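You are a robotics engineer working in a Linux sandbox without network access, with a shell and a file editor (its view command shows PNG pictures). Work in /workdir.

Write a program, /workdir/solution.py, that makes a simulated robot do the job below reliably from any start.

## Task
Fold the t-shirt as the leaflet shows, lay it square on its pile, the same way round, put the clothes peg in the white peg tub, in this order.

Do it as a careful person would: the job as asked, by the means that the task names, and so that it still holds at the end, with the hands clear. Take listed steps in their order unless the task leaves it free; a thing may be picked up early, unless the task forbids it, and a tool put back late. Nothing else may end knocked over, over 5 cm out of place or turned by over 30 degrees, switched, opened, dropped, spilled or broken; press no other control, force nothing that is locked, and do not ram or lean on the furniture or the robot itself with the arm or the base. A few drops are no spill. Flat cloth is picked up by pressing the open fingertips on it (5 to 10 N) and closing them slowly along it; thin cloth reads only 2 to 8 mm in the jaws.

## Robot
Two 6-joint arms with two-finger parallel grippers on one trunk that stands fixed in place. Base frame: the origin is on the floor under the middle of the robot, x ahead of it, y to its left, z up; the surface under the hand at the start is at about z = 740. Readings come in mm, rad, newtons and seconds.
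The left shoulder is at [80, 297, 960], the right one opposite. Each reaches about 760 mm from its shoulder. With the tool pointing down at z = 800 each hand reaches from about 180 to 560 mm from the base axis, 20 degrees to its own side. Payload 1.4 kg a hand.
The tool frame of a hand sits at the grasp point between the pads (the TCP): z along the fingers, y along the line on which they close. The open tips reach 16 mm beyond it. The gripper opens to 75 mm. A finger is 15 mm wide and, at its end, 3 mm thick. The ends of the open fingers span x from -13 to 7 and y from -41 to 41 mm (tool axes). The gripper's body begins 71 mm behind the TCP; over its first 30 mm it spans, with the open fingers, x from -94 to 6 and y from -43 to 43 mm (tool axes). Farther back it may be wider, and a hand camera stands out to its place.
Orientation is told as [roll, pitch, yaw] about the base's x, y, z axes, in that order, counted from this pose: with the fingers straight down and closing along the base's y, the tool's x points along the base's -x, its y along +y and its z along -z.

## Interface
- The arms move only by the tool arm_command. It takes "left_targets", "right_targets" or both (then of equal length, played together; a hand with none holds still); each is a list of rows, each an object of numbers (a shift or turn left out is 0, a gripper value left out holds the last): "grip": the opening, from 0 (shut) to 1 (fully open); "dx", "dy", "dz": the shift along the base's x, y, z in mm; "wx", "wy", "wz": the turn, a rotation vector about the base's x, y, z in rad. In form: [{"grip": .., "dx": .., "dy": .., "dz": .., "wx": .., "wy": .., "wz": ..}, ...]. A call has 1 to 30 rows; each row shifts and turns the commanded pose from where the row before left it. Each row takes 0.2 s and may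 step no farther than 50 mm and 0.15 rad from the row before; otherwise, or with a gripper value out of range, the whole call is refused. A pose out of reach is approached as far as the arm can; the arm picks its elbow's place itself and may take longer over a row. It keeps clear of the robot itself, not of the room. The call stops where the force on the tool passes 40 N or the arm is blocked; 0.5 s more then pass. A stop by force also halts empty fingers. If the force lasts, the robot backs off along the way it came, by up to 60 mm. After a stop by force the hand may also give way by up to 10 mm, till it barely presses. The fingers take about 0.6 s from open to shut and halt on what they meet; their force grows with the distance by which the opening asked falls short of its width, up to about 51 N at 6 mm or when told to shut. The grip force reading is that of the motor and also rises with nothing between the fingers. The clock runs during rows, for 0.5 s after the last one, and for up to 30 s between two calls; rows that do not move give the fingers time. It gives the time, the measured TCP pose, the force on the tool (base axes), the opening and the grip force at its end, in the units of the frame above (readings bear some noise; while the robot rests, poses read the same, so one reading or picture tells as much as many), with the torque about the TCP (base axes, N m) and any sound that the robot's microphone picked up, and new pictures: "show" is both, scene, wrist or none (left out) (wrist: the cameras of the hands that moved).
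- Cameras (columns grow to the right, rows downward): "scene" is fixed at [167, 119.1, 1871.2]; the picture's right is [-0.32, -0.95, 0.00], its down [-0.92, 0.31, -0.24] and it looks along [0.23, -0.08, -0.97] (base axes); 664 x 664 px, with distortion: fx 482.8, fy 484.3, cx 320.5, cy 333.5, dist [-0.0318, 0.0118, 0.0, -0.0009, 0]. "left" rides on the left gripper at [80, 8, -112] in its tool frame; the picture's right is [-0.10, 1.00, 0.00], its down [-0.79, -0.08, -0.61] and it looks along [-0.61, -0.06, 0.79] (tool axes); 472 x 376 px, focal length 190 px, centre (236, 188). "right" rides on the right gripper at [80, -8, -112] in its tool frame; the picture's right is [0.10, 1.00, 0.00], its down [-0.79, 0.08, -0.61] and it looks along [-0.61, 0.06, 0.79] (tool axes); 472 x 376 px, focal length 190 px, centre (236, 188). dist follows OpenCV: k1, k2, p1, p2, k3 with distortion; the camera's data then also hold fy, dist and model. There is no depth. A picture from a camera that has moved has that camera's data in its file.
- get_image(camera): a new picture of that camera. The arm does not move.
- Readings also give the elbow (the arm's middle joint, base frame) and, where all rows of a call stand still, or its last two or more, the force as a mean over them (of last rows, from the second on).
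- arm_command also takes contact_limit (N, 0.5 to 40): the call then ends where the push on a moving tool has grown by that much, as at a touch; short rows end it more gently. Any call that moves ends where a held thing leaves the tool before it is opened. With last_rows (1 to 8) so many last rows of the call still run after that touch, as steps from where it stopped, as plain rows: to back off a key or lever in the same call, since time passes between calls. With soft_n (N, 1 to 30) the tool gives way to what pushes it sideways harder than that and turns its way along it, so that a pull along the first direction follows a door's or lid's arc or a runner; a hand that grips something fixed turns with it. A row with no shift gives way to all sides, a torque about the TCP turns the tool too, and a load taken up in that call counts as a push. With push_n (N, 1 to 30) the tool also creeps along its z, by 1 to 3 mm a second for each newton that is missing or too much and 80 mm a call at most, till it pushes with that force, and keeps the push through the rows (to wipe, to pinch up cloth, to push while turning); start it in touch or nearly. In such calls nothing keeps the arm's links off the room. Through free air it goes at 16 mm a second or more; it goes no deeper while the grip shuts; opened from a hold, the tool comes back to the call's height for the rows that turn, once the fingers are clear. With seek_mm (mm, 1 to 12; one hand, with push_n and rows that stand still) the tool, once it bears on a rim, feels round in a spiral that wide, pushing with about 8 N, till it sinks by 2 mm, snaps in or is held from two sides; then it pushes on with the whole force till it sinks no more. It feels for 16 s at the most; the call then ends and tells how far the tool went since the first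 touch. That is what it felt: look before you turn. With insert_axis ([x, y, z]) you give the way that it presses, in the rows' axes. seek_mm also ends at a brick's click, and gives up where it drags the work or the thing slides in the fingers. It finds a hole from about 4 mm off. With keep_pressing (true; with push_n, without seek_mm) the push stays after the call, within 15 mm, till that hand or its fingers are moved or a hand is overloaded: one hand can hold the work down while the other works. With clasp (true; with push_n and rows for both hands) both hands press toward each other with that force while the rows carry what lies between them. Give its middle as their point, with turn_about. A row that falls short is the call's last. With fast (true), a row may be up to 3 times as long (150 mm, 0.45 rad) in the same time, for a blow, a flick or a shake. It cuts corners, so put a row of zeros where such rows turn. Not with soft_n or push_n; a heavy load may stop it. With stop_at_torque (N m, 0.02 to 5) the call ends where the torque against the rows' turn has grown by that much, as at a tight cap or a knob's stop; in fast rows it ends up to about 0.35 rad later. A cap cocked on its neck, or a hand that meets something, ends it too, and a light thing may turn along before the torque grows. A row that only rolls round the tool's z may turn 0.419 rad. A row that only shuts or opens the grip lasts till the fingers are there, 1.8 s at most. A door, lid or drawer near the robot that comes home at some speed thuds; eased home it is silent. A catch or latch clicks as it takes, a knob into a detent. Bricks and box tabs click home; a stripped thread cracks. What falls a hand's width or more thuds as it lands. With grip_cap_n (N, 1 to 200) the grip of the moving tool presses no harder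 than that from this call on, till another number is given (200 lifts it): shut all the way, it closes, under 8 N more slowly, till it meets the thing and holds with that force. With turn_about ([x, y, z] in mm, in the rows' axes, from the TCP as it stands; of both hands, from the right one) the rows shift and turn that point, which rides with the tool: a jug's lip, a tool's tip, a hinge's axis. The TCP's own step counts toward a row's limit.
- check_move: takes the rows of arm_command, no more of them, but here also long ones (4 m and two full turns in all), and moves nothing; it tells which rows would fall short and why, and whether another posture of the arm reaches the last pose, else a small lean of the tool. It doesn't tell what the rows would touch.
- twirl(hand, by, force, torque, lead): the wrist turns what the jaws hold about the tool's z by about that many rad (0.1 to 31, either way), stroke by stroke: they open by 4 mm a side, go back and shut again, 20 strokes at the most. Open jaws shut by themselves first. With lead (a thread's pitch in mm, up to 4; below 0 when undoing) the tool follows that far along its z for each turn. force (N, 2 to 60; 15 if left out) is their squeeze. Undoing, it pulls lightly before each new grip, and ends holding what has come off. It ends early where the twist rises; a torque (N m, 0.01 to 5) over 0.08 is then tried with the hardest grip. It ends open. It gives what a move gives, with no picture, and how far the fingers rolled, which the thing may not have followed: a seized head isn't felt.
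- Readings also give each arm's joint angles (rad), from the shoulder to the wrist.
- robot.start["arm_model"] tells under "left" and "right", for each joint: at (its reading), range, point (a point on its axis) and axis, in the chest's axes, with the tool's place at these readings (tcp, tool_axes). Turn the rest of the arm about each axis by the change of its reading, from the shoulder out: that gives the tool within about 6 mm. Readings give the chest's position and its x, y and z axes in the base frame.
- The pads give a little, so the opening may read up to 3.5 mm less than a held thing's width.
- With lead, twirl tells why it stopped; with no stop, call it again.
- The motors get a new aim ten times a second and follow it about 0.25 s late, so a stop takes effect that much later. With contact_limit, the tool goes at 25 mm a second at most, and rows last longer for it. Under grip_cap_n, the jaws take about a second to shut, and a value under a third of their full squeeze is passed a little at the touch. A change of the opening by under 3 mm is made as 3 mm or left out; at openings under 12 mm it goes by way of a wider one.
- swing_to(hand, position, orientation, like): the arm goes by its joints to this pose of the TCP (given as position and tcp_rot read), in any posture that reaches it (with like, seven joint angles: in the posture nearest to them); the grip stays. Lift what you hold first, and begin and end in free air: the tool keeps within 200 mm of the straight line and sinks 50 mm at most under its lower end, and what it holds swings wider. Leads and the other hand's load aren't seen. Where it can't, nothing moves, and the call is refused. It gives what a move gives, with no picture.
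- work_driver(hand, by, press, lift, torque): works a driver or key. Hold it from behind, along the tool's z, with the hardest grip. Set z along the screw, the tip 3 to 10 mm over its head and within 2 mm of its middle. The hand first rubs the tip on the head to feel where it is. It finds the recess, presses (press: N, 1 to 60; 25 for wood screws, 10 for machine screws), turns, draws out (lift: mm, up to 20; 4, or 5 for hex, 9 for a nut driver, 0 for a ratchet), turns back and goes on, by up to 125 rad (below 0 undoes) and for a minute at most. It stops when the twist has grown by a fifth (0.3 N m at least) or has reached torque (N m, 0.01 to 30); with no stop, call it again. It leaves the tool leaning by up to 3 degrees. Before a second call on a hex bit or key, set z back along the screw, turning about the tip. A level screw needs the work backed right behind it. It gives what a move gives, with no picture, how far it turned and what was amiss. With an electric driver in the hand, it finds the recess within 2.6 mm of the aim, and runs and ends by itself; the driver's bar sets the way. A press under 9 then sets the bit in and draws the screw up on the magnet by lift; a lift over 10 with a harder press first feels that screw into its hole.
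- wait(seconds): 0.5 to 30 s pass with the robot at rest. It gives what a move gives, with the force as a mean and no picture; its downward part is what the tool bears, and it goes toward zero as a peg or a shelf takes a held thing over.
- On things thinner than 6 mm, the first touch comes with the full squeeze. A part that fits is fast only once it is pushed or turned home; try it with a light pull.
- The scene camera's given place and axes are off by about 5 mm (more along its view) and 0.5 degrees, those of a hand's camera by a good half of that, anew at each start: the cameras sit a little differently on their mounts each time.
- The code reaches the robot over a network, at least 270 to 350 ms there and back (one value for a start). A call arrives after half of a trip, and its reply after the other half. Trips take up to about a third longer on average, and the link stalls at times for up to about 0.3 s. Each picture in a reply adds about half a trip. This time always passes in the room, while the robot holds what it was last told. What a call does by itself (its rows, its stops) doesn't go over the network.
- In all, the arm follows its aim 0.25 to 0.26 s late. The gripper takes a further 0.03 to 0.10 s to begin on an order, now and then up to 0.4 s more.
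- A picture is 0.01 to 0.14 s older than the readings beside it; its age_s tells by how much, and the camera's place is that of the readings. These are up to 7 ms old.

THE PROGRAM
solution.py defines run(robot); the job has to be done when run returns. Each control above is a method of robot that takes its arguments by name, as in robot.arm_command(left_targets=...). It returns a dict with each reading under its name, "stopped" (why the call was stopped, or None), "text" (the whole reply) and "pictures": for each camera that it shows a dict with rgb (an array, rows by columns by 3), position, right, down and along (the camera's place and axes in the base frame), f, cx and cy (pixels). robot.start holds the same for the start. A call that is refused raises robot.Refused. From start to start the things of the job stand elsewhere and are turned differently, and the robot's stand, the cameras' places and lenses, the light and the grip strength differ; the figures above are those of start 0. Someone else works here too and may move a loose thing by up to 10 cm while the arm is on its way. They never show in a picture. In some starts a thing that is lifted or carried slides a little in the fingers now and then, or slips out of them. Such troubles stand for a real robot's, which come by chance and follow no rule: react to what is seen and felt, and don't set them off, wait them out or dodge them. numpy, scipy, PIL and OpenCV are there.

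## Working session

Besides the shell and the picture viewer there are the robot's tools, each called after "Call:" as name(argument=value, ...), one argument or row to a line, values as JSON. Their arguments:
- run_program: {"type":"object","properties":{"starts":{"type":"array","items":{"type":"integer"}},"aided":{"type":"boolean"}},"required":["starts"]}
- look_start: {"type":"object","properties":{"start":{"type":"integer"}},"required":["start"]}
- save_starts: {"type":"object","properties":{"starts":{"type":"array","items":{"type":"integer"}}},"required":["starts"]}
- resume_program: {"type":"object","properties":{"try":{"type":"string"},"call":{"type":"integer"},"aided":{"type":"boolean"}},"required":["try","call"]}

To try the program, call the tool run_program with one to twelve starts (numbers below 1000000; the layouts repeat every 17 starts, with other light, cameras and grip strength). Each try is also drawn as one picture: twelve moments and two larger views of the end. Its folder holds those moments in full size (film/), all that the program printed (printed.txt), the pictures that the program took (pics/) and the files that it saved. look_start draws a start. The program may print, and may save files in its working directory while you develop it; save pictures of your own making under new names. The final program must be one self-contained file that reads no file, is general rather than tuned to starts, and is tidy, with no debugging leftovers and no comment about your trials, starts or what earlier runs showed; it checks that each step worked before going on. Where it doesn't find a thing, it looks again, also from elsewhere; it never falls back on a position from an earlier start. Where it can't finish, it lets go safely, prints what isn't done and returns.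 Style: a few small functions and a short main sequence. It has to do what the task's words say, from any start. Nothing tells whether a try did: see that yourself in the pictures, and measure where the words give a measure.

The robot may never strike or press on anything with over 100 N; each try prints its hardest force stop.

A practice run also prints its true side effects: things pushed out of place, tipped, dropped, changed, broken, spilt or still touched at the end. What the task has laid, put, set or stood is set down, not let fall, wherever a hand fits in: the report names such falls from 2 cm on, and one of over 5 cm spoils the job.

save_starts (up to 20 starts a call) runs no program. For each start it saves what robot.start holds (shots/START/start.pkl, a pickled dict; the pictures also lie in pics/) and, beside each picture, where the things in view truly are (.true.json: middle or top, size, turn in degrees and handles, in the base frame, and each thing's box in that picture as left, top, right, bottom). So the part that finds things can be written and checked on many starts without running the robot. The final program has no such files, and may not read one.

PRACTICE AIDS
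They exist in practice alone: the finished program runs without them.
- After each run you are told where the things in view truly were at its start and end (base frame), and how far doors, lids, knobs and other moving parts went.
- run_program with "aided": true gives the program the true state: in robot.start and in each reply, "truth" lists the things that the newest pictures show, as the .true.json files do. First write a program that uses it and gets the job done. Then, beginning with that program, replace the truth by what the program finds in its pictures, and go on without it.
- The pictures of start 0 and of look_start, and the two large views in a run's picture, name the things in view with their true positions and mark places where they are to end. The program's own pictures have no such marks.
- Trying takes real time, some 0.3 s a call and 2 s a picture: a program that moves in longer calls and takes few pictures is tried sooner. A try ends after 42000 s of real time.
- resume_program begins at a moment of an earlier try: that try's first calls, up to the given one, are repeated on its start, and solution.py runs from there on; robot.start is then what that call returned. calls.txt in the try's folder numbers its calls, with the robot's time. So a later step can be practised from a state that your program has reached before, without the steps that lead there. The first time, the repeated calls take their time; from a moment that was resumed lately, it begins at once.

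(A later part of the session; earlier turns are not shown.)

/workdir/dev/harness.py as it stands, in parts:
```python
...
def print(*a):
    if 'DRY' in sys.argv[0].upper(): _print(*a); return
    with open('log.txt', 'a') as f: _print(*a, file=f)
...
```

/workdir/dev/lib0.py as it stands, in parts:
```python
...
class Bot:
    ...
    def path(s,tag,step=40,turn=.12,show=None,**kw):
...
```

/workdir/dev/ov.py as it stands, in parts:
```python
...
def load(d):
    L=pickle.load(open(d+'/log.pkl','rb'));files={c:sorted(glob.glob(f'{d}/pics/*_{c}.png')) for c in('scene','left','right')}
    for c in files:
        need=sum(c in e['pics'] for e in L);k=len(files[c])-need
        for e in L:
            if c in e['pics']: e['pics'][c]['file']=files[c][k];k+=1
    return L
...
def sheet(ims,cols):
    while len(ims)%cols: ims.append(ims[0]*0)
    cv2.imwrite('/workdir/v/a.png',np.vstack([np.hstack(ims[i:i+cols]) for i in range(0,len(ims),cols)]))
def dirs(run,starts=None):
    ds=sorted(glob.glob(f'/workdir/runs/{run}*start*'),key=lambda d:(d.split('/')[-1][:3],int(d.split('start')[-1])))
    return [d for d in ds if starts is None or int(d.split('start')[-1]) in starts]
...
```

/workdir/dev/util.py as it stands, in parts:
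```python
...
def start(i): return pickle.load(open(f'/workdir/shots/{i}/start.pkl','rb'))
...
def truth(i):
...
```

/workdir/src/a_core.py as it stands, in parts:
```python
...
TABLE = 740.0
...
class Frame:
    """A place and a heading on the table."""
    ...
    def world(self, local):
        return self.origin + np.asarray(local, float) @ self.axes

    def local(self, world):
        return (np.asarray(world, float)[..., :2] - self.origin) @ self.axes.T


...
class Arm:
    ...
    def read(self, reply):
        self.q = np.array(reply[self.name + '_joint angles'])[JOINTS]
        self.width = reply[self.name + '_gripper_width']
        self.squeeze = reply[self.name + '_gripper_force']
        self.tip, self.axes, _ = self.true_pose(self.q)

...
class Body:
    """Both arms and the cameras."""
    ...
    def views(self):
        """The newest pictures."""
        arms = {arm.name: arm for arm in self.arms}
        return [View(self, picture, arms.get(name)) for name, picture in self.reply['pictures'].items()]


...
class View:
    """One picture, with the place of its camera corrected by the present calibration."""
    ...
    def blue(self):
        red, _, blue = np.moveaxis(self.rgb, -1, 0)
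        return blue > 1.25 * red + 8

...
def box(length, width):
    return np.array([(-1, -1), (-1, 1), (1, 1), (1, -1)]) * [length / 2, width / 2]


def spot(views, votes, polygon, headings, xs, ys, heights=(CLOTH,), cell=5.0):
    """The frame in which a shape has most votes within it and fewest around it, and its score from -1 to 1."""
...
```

```bash
cd /workdir && cat dev/ov.py dev/sq.py dev/st.py dev/util.py; ls runs/013_start0 runs/013_start0/pics | head -40; cut -c1-150 runs/013_start0/log.txt | grep -v "closing\|hover" | sed -n 1,110p
```

```text
"ov.py RUN step cols scale [starts]: top-down scene views in the shirt frame, for each start of a round; step = index among scene pictures of parked arms"
import sys,glob,pickle,cv2,numpy as np
sys.path.insert(0,'/workdir/src');sys.path.insert(0,'/workdir/dev')
from a_core import *
import util
class Rb:pass
def load(d):
    L=pickle.load(open(d+'/log.pkl','rb'));files={c:sorted(glob.glob(f'{d}/pics/*_{c}.png')) for c in('scene','left','right')}
    for c in files:
        need=sum(c in e['pics'] for e in L);k=len(files[c])-need
        for e in L:
            if c in e['pics']: e['pics'][c]['file']=files[c][k];k+=1
    return L
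def body_at(d,e,last=None):
    i=int(d.split('start')[-1]);r=Rb();r.start=util.start(i if glob.glob(f'/workdir/shots/{i}') else i%17);b=Body(r);last=last or e
    for a in b.arms:a.error=last['arms'][a.name]['error'];a.read(e['rep'])
    b.scene_error=last['scene_error']
    b.reply=dict(e['rep'],pictures={c:dict(p,rgb=cv2.imread(p['file'])[:,:,::-1]) for c,p in e['pics'].items()})
    return b
def top(view,fr,us,vs,s,z=746,raw=None):
    g=grid(np.arange(us[1],us[0],-1/s),np.arange(vs[1],vs[0],-1/s),z);g[...,:2]=fr.world(g[...,:2])
    im=view.sample(view.rgb if raw is None else raw,g)[:,:,::-1]
    return np.clip((np.clip(im,0,255)/255)**.8*290,0,255).astype('u1').copy()
def sheet(ims,cols):
    while len(ims)%cols: ims.append(ims[0]*0)
    cv2.imwrite('/workdir/v/a.png',np.vstack([np.hstack(ims[i:i+cols]) for i in range(0,len(ims),cols)]))
def dirs(run,starts=None):
    ds=sorted(glob.glob(f'/workdir/runs/{run}*start*'),key=lambda d:(d.split('/')[-1][:3],int(d.split('start')[-1])))
    return [d for d in ds if starts is None or int(d.split('start')[-1]) in starts]
if __name__=='__main__':
    run,steps,cols,s=sys.argv[1],[int(x) for x in sys.argv[2].split(',')],int(sys.argv[3]),float(sys.argv[4]);ims=[]
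    vs=eval(sys.argv[6]) if len(sys.argv)>6 else (-220,220)
    for d in dirs(run,eval(sys.argv[5]) if len(sys.argv)>5 else None):
        L=load(d);E=[e for e in L if 'shirt' in e.get('notes',{})];fr=Frame(*E[0]['notes']['shirt'])
        for k in steps:
            e=E[min(k,len(E)-1)];b=body_at(d,e);v=[v for v in b.views() if v.arm is None][0]
            im=top(v,fr,(-30,520),vs,s,raw=b.reply['pictures']['scene']['rgb'])
            for y in(-104,104):
                for u in range(0,500,20):cv2.circle(im,(int((vs[1]-y)*s),int((520-u)*s)),1,(0,0,255),-1)
            cv2.putText(im,d.split('start')[-1]+':'+str(k),(3,18),0,.6,(0,0,255),2);ims.append(im)
    sheet(ims,cols)
"sq.py RUN starts who cams cols scale first last: wrist pictures, turned upright"
import sys;sys.path.insert(0,'/workdir/dev')
from ov import *
run,starts,who,cams,cols,s=sys.argv[1],eval(sys.argv[2]),sys.argv[3].split(','),sys.argv[4].split(','),int(sys.argv[5]),float(sys.argv[6]);sel=eval(sys.argv[7]) if len(sys.argv)>7 else slice(None)
ims=[]
for d in dirs(run,starts):
  L=load(d)
  for c in cams:
    for i,e in [(i,e) for i,e in enumerate(L) if e['who'] in who and c in e['pics']][sel]:
        im=cv2.imread(e['pics'][c]['file']);b=body_at(d,e);v=[v for v in b.views() if (v.arm.name if v.arm else 'scene')==c][0]
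        if c=='scene':
            m=np.mean([e['arms'][a]['tip'] for a in e['moved']],0);p=v.pixels(m[None])[0];w=int(230*v.lens[0,0]/np.linalg.norm(v.place-m))
            im=cv2.getRectSubPix(im,(2*w,2*w),tuple(map(float,p)))
        else:
            p=v.pixels(v.arm.tip[None])[0]*.5+np.array([236,150])*.5;u=UP@v.axes;a=np.degrees(np.arctan2(u[0],-u[1]))
            M=cv2.getRotationMatrix2D(tuple(map(float,p)),float(a),1);M[:,2]+=150-p;im=cv2.warpAffine(im,M,(300,300))
        im=cv2.resize(im,(int(300*s),)*2,interpolation=cv2.INTER_CUBIC);im=np.clip((im/255)**.8*290,0,255).astype('u1')
        cv2.putText(im,d.split('start')[-1]+':'+str(i+1)+c[0],(3,18),0,.6,(0,0,255),2);ims.append(im)
sheet(ims,cols)
"st.py RUN tags cols scale [starts]: top-down scene views at the parks with these tags"
import sys;sys.path.insert(0,'/workdir/dev')
from ov import *
run,tags,cols,s=sys.argv[1],sys.argv[2].split(','),int(sys.argv[3]),float(sys.argv[4]);ims=[]
for tag in tags:
  for d in dirs(run,eval(sys.argv[5]) if len(sys.argv)>5 else None):
    L=load(d);E=[e for e in L if e.get('notes',{}).get('tag')==tag]
    if not E: ims.append(np.zeros_like(ims[-1]));continue
    e=E[-1];b=body_at(d,e);v=[v for v in b.views() if v.arm is None][0];n=e['notes']
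    t=[t for x in L[:L.index(e)+1] for t in x['rep'].get('truth',[]) if 'club' in t['name']][-1] if 0 else None
    if 'pile' in n: fr,z=Frame(*n['pile']),797
    else:
        P=[x['notes']['pack'] for x in L[:[id(x) for x in L].index(id(e))+1] if 'pack' in x.get('notes',{})]
        fr,z=Frame(P[-1][0],0),752
    im=top(v,fr,(-190,190),(-170,170),s,z=z,raw=b.reply['pictures']['scene']['rgb'])
    cv2.rectangle(im,(int((170-107)*s),int((190-122)*s)),(int((170+107)*s),int((190+122)*s)),(0,0,255),1)
    cv2.putText(im,d.split('start')[-1]+' '+tag,(3,14),0,.5,(0,0,255),1);ims.append(im)
sheet(ims,cols)
import pickle,json,glob,numpy as np,cv2
from scipy.spatial.transform import Rotation as Rot
np.set_printoptions(precision=1,suppress=True,linewidth=160)
def start(i): return pickle.load(open(f'/workdir/shots/{i}/start.pkl','rb'))
def loadpic(path):
    p=json.load(open(path[:-4]+'.json'))
    for k in ('position','right','down','along'): p[k]=np.array(p[k],float)
    p['rgb']=cv2.imread(path)[:,:,::-1].copy()
    return p
def K(p): return np.array([[p['f'],0,p['cx']],[0,p.get('fy',p['f']),p['cy']],[0,0,1.]])
def Rm(p): return np.array([p['right'],p['down'],p['along']],float)
def ray(p,uv):
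    uv=np.asarray(uv,float).reshape(-1,1,2)
    n=cv2.undistortPoints(uv,K(p),np.array(p.get('dist',np.zeros(5)),float)).reshape(-1,2)
    return np.c_[n,np.ones(len(n))]@Rm(p)
def onplane(p,uv,z):
    d=ray(p,uv); o=np.array(p['position'])
    return o+d*((z-o[2])/d[:,2])[:,None]
def proj(p,X):
    c=(np.asarray(X,float)-p['position'])@Rm(p).T
    z=np.where(c[...,2]>1,c[...,2],np.nan)
    x,y=c[...,0]/z,c[...,1]/z
    k1,k2,p1,p2,k3=p.get('dist',np.zeros(5))
    r2=x*x+y*y; g=1+r2*(k1+r2*(k2+r2*k3))
    xd=x*g+2*p1*x*y+p2*(r2+2*x*x); yd=y*g+p1*(r2+2*y*y)+2*p2*x*y
    return np.stack([p['f']*xd+p['cx'],p.get('fy',p['f'])*yd+p['cy']],-1)
def ortho(p,z=742,x=(100,800),y=(-500,650),s=1.0,grid=True):
    xs=np.arange(x[1],x[0],-1/s); ys=np.arange(y[1],y[0],-1/s)
    X,Y=np.meshgrid(xs,ys,indexing='ij')
    uv=np.nan_to_num(proj(p,np.stack([X,Y,X*0+z],-1)),nan=-10).astype('f4')
    im=cv2.remap(p['rgb'][:,:,::-1].copy(),uv[...,0],uv[...,1],cv2.INTER_CUBIC)
    if grid:
        ov=im.copy()
        for gx in range(int(np.ceil(x[0]/50))*50,int(x[1]),50):
            r=int((x[1]-gx)*s); cv2.line(ov,(0,r),(im.shape[1],r),(255,255,255),1)
            if gx%100==0: cv2.putText(im,str(gx),(0,r),0,.4,(0,255,255),1);cv2.putText(ov,str(gx),(0,r),0,.4,(0,255,255),1)
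        for gy in range(int(np.ceil(y[0]/50))*50,int(y[1]),50):
            c=int((y[1]-gy)*s); cv2.line(ov,(c,0),(c,im.shape[0]),(255,255,255),1)
            if gy%100==0: cv2.putText(im,str(gy),(c,12),0,.4,(0,255,255),1);cv2.putText(ov,str(gy),(c,12),0,.4,(0,255,255),1)
        im=cv2.addWeighted(im,.8,ov,.2,0)
    return im
def tri(obs):
    A=np.zeros((3,3));b=np.zeros(3)
    for p,uv in obs:
        d=ray(p,uv)[0];d/=np.linalg.norm(d);M=np.eye(3)-np.outer(d,d);A+=M;b+=M@p['position']
    return np.linalg.solve(A,b)
def truth(i):
    th={}
    for f in sorted(glob.glob(f'/workdir/shots/{i}/pics/*.true.json')):
        for t in json.load(open(f))['things']:
            n=t['name']
            if 'folded' in n: n='pile' if t['centre'][2]>760 else 'pile0'
            th[n]=t
    return th
runs/013_start0:
calls.txt
film
film.png
log.pkl
log.txt
pics
printed.txt
solution.py

runs/013_start0/pics:
000_left.json
000_left.png
000_right.json
000_right.png
000_scene.json
000_scene.png
001_left.json
001_left.png
001_right.json
001_right.png
002_left.json
002_left.png
002_right.json
002_right.png
004_left.json
004_left.png
004_right.json
004_right.png
005_left.json
005_left.png
005_right.json
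005_right.png
007_left.json
007_left.png
007_right.json
007_right.png
045_left.json
045_left.png
047_left.json
     spot cloth_votes [185.  30.] 0 0.85
  1 travel    t=3.3 T=79995 l tip [393.1 188.  946.5] miss [-2.2  1.4 -3.5] F [0.2, 1.4, -2.9] w 74.9 0.0 
  1 travel    t=3.3 T=79995 r tip [ 392.3 -133.4  946.3] miss [-3.7 -0.  -3.7] F [-6.5, -4.0, -2.5] w 74.9 0.1 
  2 travel    t=7.0 T=80007 l tip [325.3 214.9 904.1] miss [ 3.3 -0.7  4.1] F [6.4, -0.9, 2.1] w 74.9 0.1 
  2 travel    t=7.0 T=80007 r tip [ 326.8 -164.5  904.6] miss [ 2.9 -0.2  4.6] F [5.4, 1.7, 1.7] w 74.9 0.0 
  3 travel    t=11.2 T=80019 l tip [264.2 206.8 887.1] miss [ 0.8 -0.1 -2.9] F [-6.0, 1.1, -1.0] w 74.9 0.0 
  3 travel    t=11.2 T=80019 r tip [ 267.3 -151.4  887. ] miss [ 3.4  1.7 -3. ] F [-6.4, -1.5, -1.4] w 74.9 0.1 
  4 travel    t=14.5 T=80030 l tip [443.5 247.1 943.7] miss [-0.8 -0.   3.7] F [-10.6, 0.9, -4.4] w 74.9 0.0 
  4 travel    t=14.5 T=80030 r tip [ 442.4 -194.6  942.4] miss [-0.9 -1.7  2.4] F [-10.9, -1.3, -3.6] w 74.9 0.0 
  5 travel    t=18.1 T=80041 l tip [510.1 176.6 876.4] miss [-2.1 -1.3 -3.6] F [9.5, -2.5, 1.3] w 74.9 0.0 
  5 travel    t=18.1 T=80041 r tip [ 509.2 -121.8  875.4] miss [-3.   0.4 -4.6] F [9.2, 3.1, 0.7] w 74.9 0.0 
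shirt [163.8  26.8] 0.09506193903307836
 33 travel    t=70.6 T=80193 r tip [ 249.3 -470.3 1001.7] miss [-0.7 -0.3  1.7] F [3.6, -3.2, 2.7] w 74.9 0.1 
 34 travel    t=73.9 T=80202 l tip [357.1 400.7 992. ] miss [-2.9  0.7  2. ] F [-2.1, -0.9, -4.6] w 74.9 0.1 
     spot cloth_votes [315. 410.] 0 0.63
   see folded (array([315., 410.]), 0) true (array([328.1, 408.1]), -88.0)
 35 travel    t=76.2 T=80209 l tip [275.9 409.  996.7] miss [ 0.9 -1.   0.7] F [5.3, 0.3, 4.4] w 74.9 0.0 
 36 travel    t=78.6 T=80215 l tip [391.2 412.3 991.1] miss [ 1.2  2.3 -4.9] F [-8.1, -2.1, -5.1] w 74.9 0.1 
   pile [323.1 405.9] 1.6 [225.8 200.8] [-42.8   8.5] true (array([328.1, 408.1]), 2.0)
   short (62, 0)
 37 travel    t=84.2 T=80229 l tip [423.9 106.6 894.5] miss [-1.  -0.2  4.5] F [-0.5, -0.8, 2.9] w 74.9 0.1 
 37 travel    t=84.2 T=80229 r tip [327.1 -73.4 886.8] miss [-3.9 -3.7 -3.2] F [0.2, 0.1, 2.9] w 74.9 0.0 
 38 travel    t=86.1 T=80234 l tip [341.1 136.6 851.4] miss [-7.9  6.4 -2.6] F [5.9, -0.1, 0.1] w 44.5 0.1 
 38 travel    t=86.1 T=80234 r tip [261.  -24.5 854.6] miss [-8.2 -4.6  0.6] F [5.1, 2.4, -0.2] w 45.6 0.0 
 41 air_pinch t=91.5 T=80251 l tip [365.9 108.3 775.7] miss [ 5.8 -4.6  3.7] F [-3.3, 4.5, 2.1] w 0.0 38.3 
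 41 air_pinch t=91.5 T=80251 r tip [295.2 -17.3 775. ] miss [5.4 2.2 3. ] F [-5.2, -2.0, 2.0] w 0.0 38.8 
   q [array([  34.3,   19.6,  127.9,   17.5,   79. , -102.7]), array([ 43. ,  19.2, 140.2, -15.6,  63. , -46.9])]
 42 lay_on_pi t=98.1 T=80269 l tip [ 203.6  477.  1007.2] miss [-5.3 -6.8 -1.8] F [2.3, 0.3, 2.7] w 0.0 38.4 
 42 lay_on_pi t=98.1 T=80269 r tip [ 209.3  320.2 1008.2] miss [-4.  -1.6 -0.8] F [4.8, 11.5, 2.3] w 0.0 38.2 
the grip on the t-shirt has slipped
 43 lay_on_pi t=102.4 T=80278 l tip [380.1 488.9 826.4] miss [-1.7  0.4 -2.6] F [-6.8, -2.0, -0.5] w 0.0 38.7 
 43 lay_on_pi t=102.4 T=80278 r tip [382.2 327.8 833.2] miss [-4.1  1.2  4.2] F [-6.9, -11.5, 1.0] w 0.0 38.3 
 44 lay_on_pi t=104.1 T=80284 l tip [395.2 488.3 812.5] miss [-0.6 -0.6  1.5] F [-8.7, -2.8, 0.8] w 0.0 38.4 
 44 lay_on_pi t=104.1 T=80284 r tip [400.7 326.2 811.7] miss [ 0.4 -0.8  0.7] F [-8.6, -12.8, 1.0] w 0.0 38.6 
 45 lay_on_pi t=106.4 T=80293 l tip [403.5 488.9 799. ] miss [-0.3 -0.3  1. ] F [-7.9, -2.5, 1.5] w 0.0 38.3 
 45 lay_on_pi t=106.4 T=80293 r tip [407.4 327.5 797.4] miss [-0.9  0.3 -0.6] F [-9.2, -12.6, 2.0] w 0.0 38.9 
 46 let_go    t=109.7 T=80304 l tip [451.2 508.2 873.2] miss [ 3.7  1.8 -4.8] F [-0.8, 1.4, -3.0] w 23.9 0.1 
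 46 let_go    t=109.7 T=80304 r tip [457.7 307.2 886.4] miss [8.  2.3 8.4] F [4.8, 6.2, -2.8] w 23.9 0.0 
 47 travel    t=113.4 T=80317 l tip [249.1 471.3 999.4] miss [-0.9  1.3 -0.6] F [5.1, 2.0, 4.1] w 74.5 0.0 
 48 travel    t=118.2 T=80334 r tip [ 397.9 -252.   994.5] miss [-2.1 -2.   4.5] F [7.6, 0.5, 3.4] w 74.5 0.1 
   see clothes (array([ 413.6, -225.6]), np.float64(-175.7)) true (array([ 418.2, -223.8]), 5.0)
 49 travel    t=120.7 T=80343 r tip [ 413.9 -229.6  846.8] miss [ 0.3 -4.1 -8.2] F [2.1, -1.3, 2.3] w 48.6 0.0 
   see clothes (array([ 417. , -221.2]), np.float64(-174.1)) true (array([ 418.2, -223.8]), 5.0)
 50 pick_peg  t=123.0 T=80351 r tip [ 418.2 -220.8  791.1] miss [1.2 0.4 1.1] F [1.2, -0.9, 3.6] w 48.6 0.1 
   see clothes (array([ 417.6, -221.2]), np.float64(-174.3)) true (array([ 418.2, -223.8]), 5.0)
 51 pick_peg  t=125.0 T=80356 r tip [ 416.2 -221.4  760.9] miss [-1.4 -0.2 -0.1] F [1.4, -0.5, 2.5] w 48.6 0.0 
 52 pick_peg  t=126.7 T=80361 r tip [ 418.5 -220.7  744.9] miss [ 0.8  0.5 -0.1] F [1.0, -0.2, 2.8] w 48.6 0.0 
 53 pick_peg  t=129.1 T=80368 r tip [ 419.9 -219.9  747.2] miss [2.2 1.4 2.2] F [-4.3, -1.3, 0.9] w 21.7 0.0 
 54 pick_peg  t=130.6 T=80376 r tip [ 426.9 -219.1  801.1] miss [9.3 2.1 6.1] F [-1.1, 0.7, -2.9] w 17.9 14.7 
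 55 travel    t=133.3 T=80389 r tip [338.5  26.  847.9] miss [-1.5  6.   6.9] F [-6.8, -6.8, -1.6] w 17.9 15.1 
 60 set_down  t=142.4 T=80484 r tip [340.1  18.5 751.2] miss [ 0.1 -1.5  6.2] F [-0.2, -0.2, 6.0] w 17.9 15.0 
 61 set_down  t=145.2 T=80540 r tip [346.3  23.3 859.2] miss [6.3 3.3 4.2] F [0.0, 0.3, -3.2] w 31.5 0.0 
 62 travel    t=149.4 T=80552 r tip [ 247.2 -470.6 1006.5] miss [-2.8 -0.6  6.5] F [5.4, -3.7, 2.9] w 74.9 0.0 
 63 travel    t=153.7 T=80565 l tip [342.9  19.1 988.2] miss [-3.4 -4.2 -1.8] F [-8.1, 8.4, -5.3] w 74.5 0.0 
   see clothes (array([336.5,  15.2]), np.float64(176.6)) true (array([337.8,  15.1]), -4.0)
 64 travel    t=157.8 T=80578 l tip [564.7 388.9 991.2] miss [-5.3  8.9  1.2] F [-10.8, -1.8, -5.8] w 74.5 0.1 
     spot white_votes [530. 380.] 80 0.11
     spot white_votes [532. 380.] 77 0.11
   see tub None true (array([573.2, 405.5]), -105.0)
 65 travel    t=160.2 T=80586 l tip [564.3 267.5 990.1] miss [ 4.3 -2.5  0.1] F [-13.2, 2.5, -7.3] w 74.5 0.1 
     spot white_votes [530. 375.] 70 0.11
     spot white_votes [534. 377.] 73 0.11
   see tub None true (array([573.2, 405.5]), -105.0)
 66 travel    t=163.4 T=80596 l tip [527. 500. 989.] miss [-3. -0. -1.] F [-10.3, -5.7, -7.0] w 74.5 0.1 
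     spot white_votes [685. 175.] 80 0.32
     spot white_votes [693. 175.] 89 0.43
   see tub None true (array([573.2, 405.5]), -105.0)
 67 travel    t=166.0 T=80605 l tip [469.4 379.3 985.2] miss [-0.6 -0.7 -4.8] F [-1.8, -0.1, -3.9] w 74.5 0.0 
     spot white_votes [575. 405.] 70 0.76
     spot white_votes [575. 407.] 76 0.85
   see tub (array([575., 407.]), np.int64(76)) true (array([573.2, 405.5]), -105.0)
 68 travel    t=170.8 T=80621 l tip [339.6  10.2 857.6] miss [ 3.1 -5.   2.6] F [-6.1, 6.5, -1.3] w 48.6 0.0 
   see clothes (array([336.3,  11.9]), np.float64(176.2)) true (array([337.8,  15.1]), -4.0)
 69 pick_peg  t=173.2 T=80629 l tip [333.8  13.7 788.8] miss [-2.5  1.8 -1.2] F [2.0, -0.5, 2.3] w 48.6 0.1 
   see clothes (array([337.1,  12.6]), np.float64(178.0)) true (array([337.8,  15.1]), -4.0)
 70 pick_peg  t=175.1 T=80636 l tip [335.6  11.5 760. ] miss [-1.5 -1.1 -1. ] F [0.8, -1.3, 2.7] w 48.6 0.1 
 71 pick_peg  t=176.8 T=80656 l tip [336.8  12.3 746.2] miss [-0.3 -0.3  1.2] F [0.5, -1.6, 2.7] w 48.6 0.1 
 72 pick_peg  t=178.6 T=80714 l tip [337.6  11.5 744. ] miss [ 0.4 -1.2 -1. ] F [1.5, -1.0, 1.8] w 28.1 0.1 
 73 pick_peg  t=180.2 T=80759 l tip [336.3  14.5 787.5] miss [-0.8  1.9 -7.5] F [-0.6, -0.3, -4.2] w 18.6 15.2 
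 74 travel    t=184.7 T=80780 l tip [581.6 452.6 878.3] miss [-4.3  1.9 -4.7] F [-14.1, -5.2, -2.7] w 18.6 15.5 
     spot white_votes [570. 385.] 90 0.3
     spot white_votes [568. 385.] 90 0.3
   see tub None true (array([573.2, 405.5]), -105.0)
 75 travel    t=186.8 T=80788 l tip [581.9 449.3 869.8] miss [ -4.   -1.4 -13.2] F [-8.4, -2.9, -1.8] w 18.6 14.2 
     spot white_votes [560. 380.] 90 0.29
     spot white_votes [562. 384.] 90 0.29
   see tub None true (array([573.2, 405.5]), -105.0)
 76 travel    t=188.8 T=80796 l tip [578.6 450.1 876. ] miss [-7.3 -0.6 -7. ] F [9.9, 6.3, 0.6] w 18.6 14.8 
     spot white_votes [560. 390.] 90 0.3
     spot white_votes [562. 388.] 90 0.31
   see tub None true (array([573.2, 405.5]), -105.0)
 77 travel    t=192.9 T=80809 l tip [339.3  14.  837.5] miss [-0.7 -6.  -3.5] F [5.8, -9.2, 0.5] w 18.6 14.5 
 80 set_down  t=198.9 T=80840 l tip [340.   20.2 743.8] miss [-0.   0.2 -1.2] F [0.0, -2.0, 3.7] w 18.2 14.7 
 81 set_down  t=201.7 T=80879 l tip [344.1  18.1 848.4] miss [ 4.1 -1.9 -6.6] F [0.4, -0.6, -3.7] w 32.3 0.0 
 82 travel    t=204.0 T=80888 l tip [349.   20.  990.9] miss [4.9 1.9 0.9] F [-7.8, 7.2, -4.9] w 74.9 0.0 
   see clothes (array([336.8,  13.1]), np.float64(179.6)) true (array([339.8,  14.1]), -2.0)
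 83 travel    t=208.3 T=80899 l tip [566.5 383.2 987.6] miss [-3.5  3.2 -2.4] F [-11.6, -2.8, -5.5] w 74.9 0.1 
     spot white_votes [530. 610.] 90 0.11
     spot white_votes [528. 602.] 87 0.11
   see tub None true (array([573.2, 405.5]), -105.0)
 84 travel    t=210.7 T=80906 l tip [563.6 264.3 995.1] miss [ 3.6 -5.7  5.1] F [-9.7, 1.1, -4.8] w 74.9 0.0 
     spot white_votes [530. 370.] 80 0.11
     spot white_votes [532. 374.] 77 0.1
   see tub None true (array([573.2, 405.5]), -105.0)
 85 travel    t=213.7 T=80916 l tip [525.4 501.5 986.4] miss [-4.6  1.5 -3.6] F [-10.9, -5.1, -5.5] w 74.9 0.0 
     spot white_votes [685. 165.] 80 0.3
     spot white_votes [693. 173.] 86 0.41
   see tub None true (array([573.2, 405.5]), -105.0)
 86 travel    t=216.3 T=80924 l tip [469.8 381.2 984.7] miss [-0.2  1.2 -5.3] F [-1.8, -0.3, -4.6] w 74.9 0.0 
     spot white_votes [575. 405.] 70 0.77
```

```bash
cd /workdir && cat > dev/raw.py <<'E'
"raw.py RUN 'start:index:cam,...' cols scale"
import sys;sys.path.insert(0,'/workdir/dev')
from ov import *
run,cols,s=sys.argv[1],int(sys.argv[3]),float(sys.argv[4]);ims=[];Ls={}
for it in sys.argv[2].split(','):
    st,i,c=it.split(':');c={'l':'left','r':'right','s':'scene'}[c]
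    if st not in Ls: Ls[st]=load(dirs(run,[int(st)])[-1])
    im=cv2.imread(Ls[st][int(i)-1]['pics'][c]['file']);im=cv2.resize(im,(int(472*s),int(376*s)) if c!='scene' or 1 else None,interpolation=cv2.INTER_AREA)
    cv2.putText(im,it,(3,18),0,.6,(0,0,255),2);ims.append(im)
sheet(ims,cols)
E
python dev/raw.py 013 0:34:l,0:35:l,0:36:l,0:64:l,0:65:l,0:66:l,0:67:l,0:74:l,0:76:l 3 1
```

```text
(no output)
```

View /workdir/v/a.png

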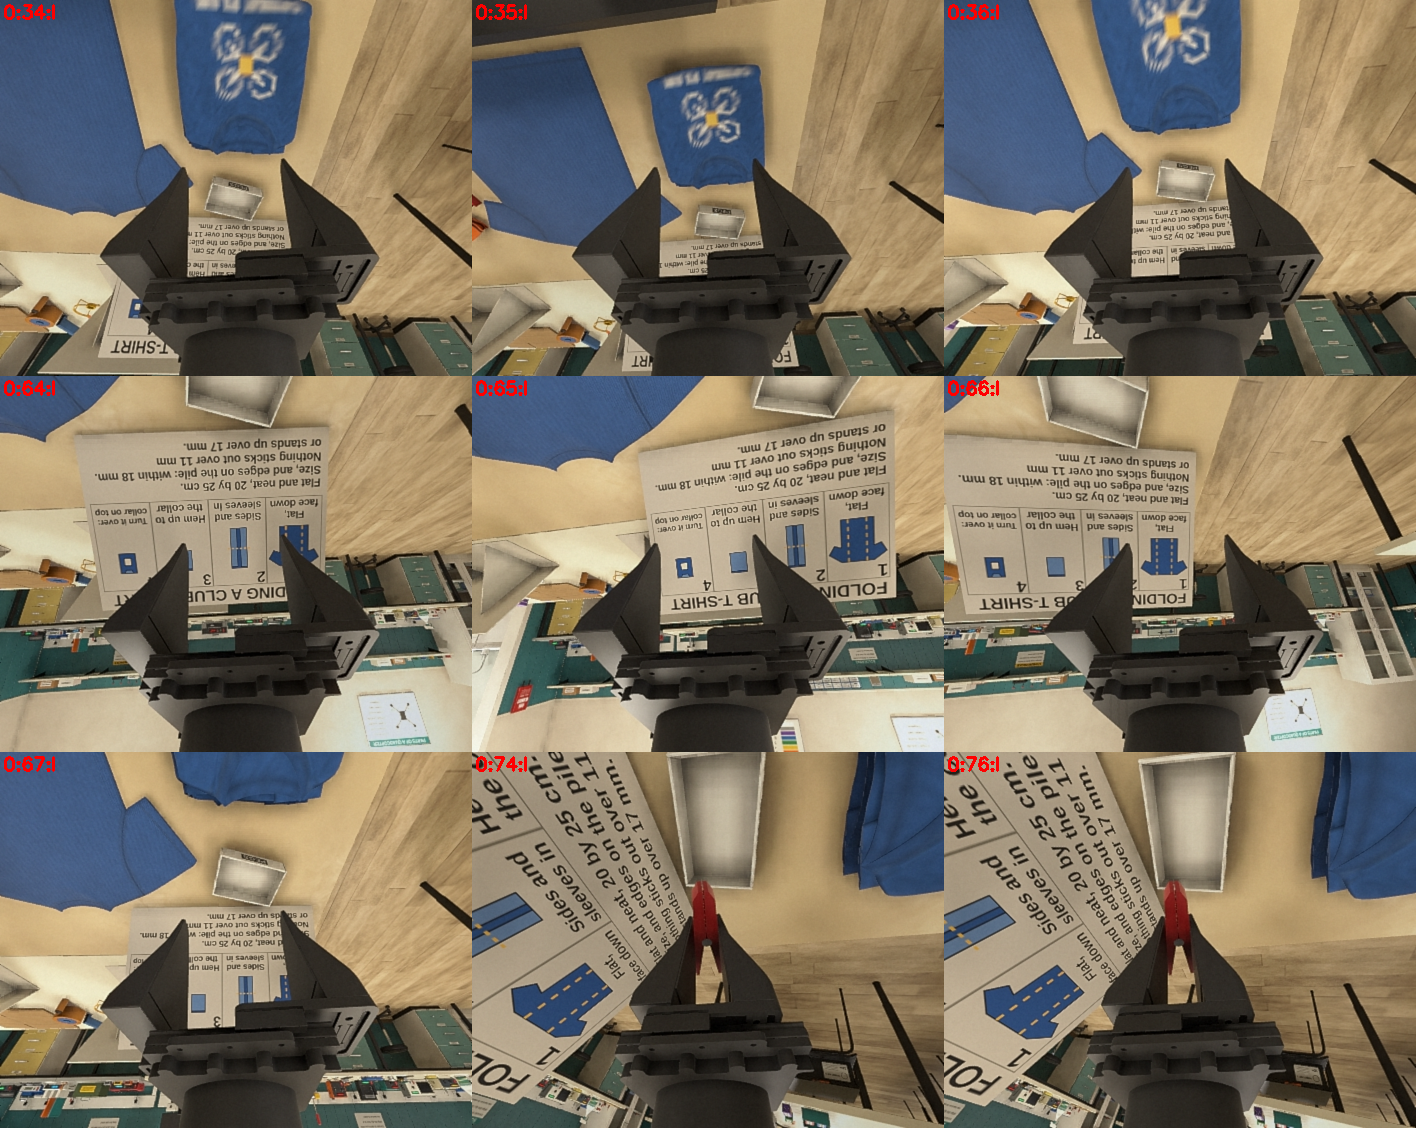

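```bash
cd /workdir && cat > dev/off.py <<'E'
"offline namespace with the whole program"
import sys,glob;sys.path.insert(0,'/workdir/dev')
exec(''.join(open(f).read() for f in sorted(glob.glob('/workdir/src/[a-z]_*.py'))))
import pickle,util
from ov import load,dirs,top,sheet
np.set_printoptions(precision=1,suppress=True,linewidth=170)
class Rb:pass
def body_at(d,e,last=None):
    i=int(d.split('start')[-1]);r=Rb();r.start=util.start(i if glob.glob(f'/workdir/shots/{i}') else i%17);b=Body(r);last=last or e
    for a in b.arms:a.error=last['arms'][a.name]['error'];a.read(e['rep'])
    b.scene_error=last['scene_error']
    b.reply=dict(e['rep'],pictures={c:dict(p,rgb=cv2.imread(p['file'])[:,:,::-1]) for c,p in e['pics'].items()})
    return b
def conv(d,L):
    i=int(d.split('start')[-1])%17;t0=util.truth(i)['blue club t-shirt'];sh=Frame(*[e['notes']['shirt0'] for e in L if 'shirt0' in e.get('notes',{})][0])
    T=Frame((t0['own_corners'][0][0],t0['neck'][1]),0);return lambda p:sh.world(T.local(p))
E
cat > /tmp/t1.py <<'E'
exec(open('/workdir/dev/off.py').read())
_s=spot
for d in dirs('013'):
    L=load(d);C=conv(d,L);i=int(d.split('start')[-1]);T=util.truth(i);tub=[t for n,t in T.items() if 'tub' in n][0];tp=C(tub.get('centre') or tub['top'])
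    print('==',i,tp,tub['yaw']);done=[]
    for k,e in enumerate(L[:100]):
        if k>30 and 'left' in e['pics'] and e['who']=='travel':
            tip=e['arms']['left']['tip']
            if tip[1]<140 or any(np.linalg.norm(tip-x)<20 for x in done): continue
            done.append(tip);b=body_at(d,e);v=[v for v in b.views() if v.arm is b.left]
            shape,heights=box(125,85),[TABLE+4,TABLE+31]
            t,_=spot(v,View.white_votes,shape,range(0,180,10),(250,690),(100,650),heights)
            t,s=spot(v,View.white_votes,shape,t.heading+np.arange(-9,10,3),t.origin[0]+np.array([-12,12]),t.origin[1]+np.array([-12,12]),heights,2.)
            print(k+1,tip.round(),'tilt',round(np.degrees(np.arccos(-b.left.axes[2,2]))),'err',t.origin-tp,round((t.heading-tub['yaw']+90)%180-90),round(float(s),2))
E
python /tmp/t1.py; python - <<'E'
import sys;sys.path.insert(0,'/workdir/dev')
import util
for n,t in util.truth(0).items(): print(n,{k:v for k,v in t.items() if k not in('name','corners','own_corners')})
E
```

```text
== 0 [573.2 405.5] -105.0
34 [357. 401. 992.] tilt 3 err [-1.2  1.5] 1 0.83
35 [276. 409. 997.] tilt 3 err [-2.2  4.5] 1 0.77
36 [391. 412. 991.] tilt 0 err [-1.2 -2.5] 1 0.84
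64 [565. 389. 991.] tilt 32 err [-41.2 -25.5] 2 0.11
65 [564. 267. 990.] tilt 28 err [-39.2 -28.5] -2 0.11
66 [527. 500. 989.] tilt 32 err [ 119.8 -230.5] 14 0.43
67 [469. 379. 985.] tilt 11 err [1.8 1.5] 1 0.85
74 [582. 453. 878.] tilt 16 err [ -5.2 -20.5] 15 0.3
== 1 [587.9 284.5] -90.0
34 [362. 399. 990.] tilt 8 err [-7.9 -2.5] 0 0.64
35 [290. 313. 994.] tilt 3 err [-11.9  -1.5] 0 0.7
36 [417. 330. 993.] tilt 13 err [-7.9  0.5] 0 0.78
37 [376. 523. 988.] tilt 12 err [-7.9 -1.5] 0 0.75
38 [301. 400. 990.] tilt 4 err [  93.1 -196.5] -6 0.59
39 [319. 309. 997.] tilt 4 err [-9.9 -1.5] 0 0.72
== 2 [560.1 404.5] -66.0
34 [360. 400. 993.] tilt 5 err [ 0.9 -1.5] 0 0.7
35 [362. 296. 987.] tilt 4 err [14.9  9.5] 0 0.46
36 [ 258.  380. 1001.] tilt 4 err [ 1.9 -2.5] 7 0.66
37 [384. 364. 995.] tilt 8 err [-0.1 -1.5] 2 0.67
38 [382. 522. 990.] tilt 13 err [ 0.9 -5.5] 2 0.62
39 [297. 398. 988.] tilt 1 err [-2.1 -2.5] 0 0.76
69 [573. 387. 994.] tilt 36 err [ -7.1 123.5] -24 0.11
70 [559. 264. 975.] tilt 30 err [ -80.1 -295.5] -31 0.11
71 [ 530.  500. 1002.] tilt 38 err [  74.9 -267.5] 23 0.11
72 [468. 377. 979.] tilt 14 err [-0.1  0.5] 3 0.68
79 [591. 368. 889.] tilt 14 err [  79.9 -310.5] 86 0.14
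== 3 [634.2 456. ] -82.0
34 [360. 403. 995.] tilt 5 err [23.8  2. ] -1 0.66
35 [325. 492. 992.] tilt 4 err [28.8 -4. ] -7 0.66
36 [443. 488. 999.] tilt 17 err [ 1.8 -5. ] -2 0.71
37 [379. 519. 988.] tilt 11 err [21.8  2. ] -1 0.46
== 5 [554.1 433.9] -118.0
34 [359. 402. 993.] tilt 1 err [0.9 3.1] 1 0.92
35 [264. 413. 997.] tilt 0 err [-2.1  3.1] 1 0.9
36 [383. 416. 995.] tilt 4 err [ 0.9 -1.9] 1 0.91
37 [379. 522. 991.] tilt 8 err [-1.1  1.1] 1 0.89
38 [298. 399. 990.] tilt 0 err [-1.1  2.1] 1 0.9
== 6 [531.  503.4] -107.0
34 [358. 403. 994.] tilt 1 err [-1.  -0.4] 0 0.69
35 [256. 496. 996.] tilt 0 err [-1.  -3.4] 0 0.92
36 [374. 494. 993.] tilt 8 err [ 1.  -5.4] 0 0.92
64 [568. 384. 991.] tilt 31 err [  -8.  -302.4] 17 0.11
65 [559. 267. 990.] tilt 28 err [ -26.  -233.4] 10 0.11
66 [528. 502. 989.] tilt 32 err [ 164.  -272.4] -82 0.22
67 [471. 379. 987.] tilt 12 err [2.  0.6] 0 0.88
74 [545. 554. 887.] tilt 22 err [-26.  -28.4] 17 0.27
== 9 [583.  280.1] -96.0
34 [358. 403. 994.] tilt 1 err [-3.  -2.1] -3 0.62
35 [331. 332. 997.] tilt 1 err [-3.  -0.1] 0 0.84
36 [446. 336. 993.] tilt 8 err [-2.  -2.1] 0 0.78
64 [572. 382. 992.] tilt 32 err [-50.  177.9] 3 0.11
65 [559. 268. 981.] tilt 27 err [-58.  201.9] -1 0.11
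66 [527. 500. 997.] tilt 33 err [  54.  -175.1] 53 0.1
67 [469. 380. 981.] tilt 10 err [ 112.  -181.1] -3 0.27
68 [560. 154. 997.] tilt 33 err [-16.   44.9] -7 0.11
== 10 [564.  446.8] -59.0
34 [358. 404. 993.] tilt 4 err [-2.  -1.8] -4 0.68
35 [265. 396. 996.] tilt 5 err [-6.  -3.8] 0 0.58
36 [378. 401. 992.] tilt 7 err [-0.  -2.8] -4 0.64
37 [380. 525. 994.] tilt 13 err [-1.  -4.8] 0 0.56
38 [300. 398. 989.] tilt 0 err [-5.  -1.8] -4 0.75
blue club t-shirt {'centre': [434.0, 30.0, 742.0], 'top_z': 747.0, 'lies_open': 1.0, 'neck': [658.0, 30.0, 742.0], 'box': [212, 237, 429, 462]}
clothes peg {'centre': [428.0, -221.0, 748.0], 'size': [74.0, 21.0, 16.0], 'yaw': 5.0, 'tilt': 0, 'foot_top_z': [740.0, 756.0], 'box': [407, 286, 426, 317]}
pile {'centre': [339.0, 411.0, 771.0], 'size': [215.0, 244.0, 21.0], 'yaw': -88.0, 'tilt': 0, 'foot_top_z': [761.0, 781.0], 'box': [119, 372, 225, 479]}
pile0 {'centre': [350.0, 405.0, 750.0], 'size': [215.0, 244.0, 21.0], 'yaw': -90.0, 'tilt': 0, 'foot_top_z': [738.0, 762.0], 'box': [128, 372, 227, 451]}
field tray {'centre': [315.0, -397.0, 755.0], 'size': [248.0, 248.0, 30.0], 'yaw': -90.0, 'tilt': 0, 'foot_top_z': [740.0, 770.0], 'box': [435, 258, 573, 387]}
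peg tub {'centre': [584.0, 408.0, 756.0], 'size': [125.0, 85.0, 32.0], 'yaw': -105.0, 'tilt': 0, 'foot_top_z': [740.0, 772.0], 'box': [121, 302, 155, 341]}
landing cloth {'centre': [547.0, -381.0, 769.0], 'top_z': 819.0, 'lies_open': 0.16, 'box': [410, 207, 496, 273]}
leaflet {'centre': [758.0, 354.0, 873.0], 'size': [420.0, 193.0, 265.0], 'yaw': -90.0, 'tilt': 0, 'foot_top_z': [740.0, 1005.0], 'box': [5, 146, 247, 313]}
```

```bash
cd /workdir && cat > /tmp/t2.py <<'E'
exec(open('/workdir/dev/off.py').read())
def white_votes(self):
    wood = np.median(self.rgb[self.wood()], axis=0) if self.wood().any() else np.ones(3)
    paleness = np.log((self.rgb[..., 2] + 5) / (self.rgb[..., 0] + 5) * (wood[0] + 5) / (wood[2] + 5))
    light, near = self.rgb.sum(-1), np.ones((7, 7), np.uint8)
    ink = cv2.dilate(np.uint8(light < 0.68 * cv2.morphologyEx(light, cv2.MORPH_CLOSE, near)), near)
    return np.where((paleness < 0.14) | self.blue(), -1.0, 1.0 - 2*ink) * (light > 0.35 * wood.sum())
ims=[]
for s,k in (1,38),(2,35),(3,34),(3,36),(9,67),(10,35),(1,34),(2,79),(6,74):
    d=dirs('013',[s])[0];L=load(d);b=body_at(d,L[k-1]);v=[v for v in b.views() if v.arm is b.left][0]
    w=white_votes(v);im=v.rgb[:,:,::-1].copy();im[w>0]=im[w>0]*.6+np.array([0,100,0]);im[w==0]*=.3;ims.append(im.clip(0,255).astype('u1'))
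sheet(ims,3)
E
python /tmp/t2.py; python - <<'E'
import sys;sys.path.insert(0,'/workdir/dev')
import util
for i in range(17):
    T=util.truth(i);print(i,[(n,T[n]['centre'][:2],T[n].get('yaw')) for n in T if n in('peg tub','leaflet','clothes peg','field tray')],[n for n in T if n not in('peg tub','leaflet','clothes peg','field tray','pile','pile0','blue club t-shirt')])
E
```

```text
0 [('clothes peg', [428.0, -221.0], 5.0), ('field tray', [315.0, -397.0], -90.0), ('peg tub', [584.0, 408.0], -105.0), ('leaflet', [758.0, 354.0], -90.0)] ['landing cloth']
1 [('clothes peg', [291.0, -291.0], 9.0), ('field tray', [315.0, -497.0], -90.0)] ['white peg tub']
2 [('clothes peg', [386.0, -232.0], 17.0), ('field tray', [315.0, -447.0], -90.0), ('peg tub', [566.0, 408.0], -66.0), ('leaflet', [756.0, 326.0], -88.0)] ['white peg tub', 'landing cloth']
3 [('clothes peg', [397.0, -182.0], -24.0), ('field tray', [365.0, -347.0], -90.0), ('peg tub', [632.0, 454.0], -82.0)] ['white peg tub', 'landing cloth']
4 [('clothes peg', [379.0, -260.0], 11.0), ('peg tub', [591.0, 393.0], -83.0), ('field tray', [315.0, -447.0], -90.0), ('leaflet', [764.0, 305.0], -93.0)] ['white peg tub']
5 [('clothes peg', [405.0, -200.0], -17.0), ('peg tub', [559.0, 431.0], -118.0), ('field tray', [315.0, -397.0], -90.0)] ['white peg tub']
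6 [('clothes peg', [346.0, -184.0], 1.0), ('field tray', [315.0, -347.0], -90.0), ('peg tub', [533.0, 503.0], -107.0)] ['white peg tub', 'landing cloth']
7 [('clothes peg', [346.0, -375.0], -15.0), ('field tray', [315.0, -547.0], -90.0)] ['white peg tub', 'landing cloth']
8 [('clothes peg', [333.0, -308.0], 8.0), ('field tray', [315.0, -497.0], -90.0), ('peg tub', [597.0, 306.0], -83.0)] ['white peg tub', 'landing cloth']
9 [('clothes peg', [323.0, -333.0], -2.0), ('peg tub', [588.0, 283.0], -96.0), ('field tray', [315.0, -497.0], -90.0)] ['white peg tub']
10 [('clothes peg', [322.0, -224.0], 3.0), ('field tray', [315.0, -397.0], -90.0), ('peg tub', [562.0, 449.0], -59.0)] ['white peg tub', 'landing cloth']
11 [('clothes peg', [399.0, -231.0], -13.0), ('field tray', [315.0, -447.0], -90.0), ('peg tub', [587.0, 365.0], -90.0)] ['white peg tub', 'landing cloth']
12 [('clothes peg', [305.0, -345.0], 8.0), ('field tray', [315.0, -547.0], -90.0)] ['white peg tub', 'landing cloth']
13 [('clothes peg', [290.0, -190.0], -1.0), ('peg tub', [593.0, 421.0], -88.0), ('field tray', [315.0, -397.0], -90.0)] ['white peg tub']
14 [('clothes peg', [327.0, -169.0], 9.0), ('field tray', [315.0, -347.0], -90.0), ('peg tub', [560.0, 517.0], -87.0)] ['white peg tub', 'landing cloth']
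15 [('clothes peg', [316.0, -231.0], -27.0), ('field tray', [315.0, -397.0], -90.0)] ['white peg tub']
16 [('clothes peg', [341.0, -282.0], 16.0), ('peg tub', [587.0, 331.0], -78.0), ('field tray', [315.0, -497.0], -90.0), ('leaflet', [772.0, 256.0], -86.0)] ['white peg tub']
```

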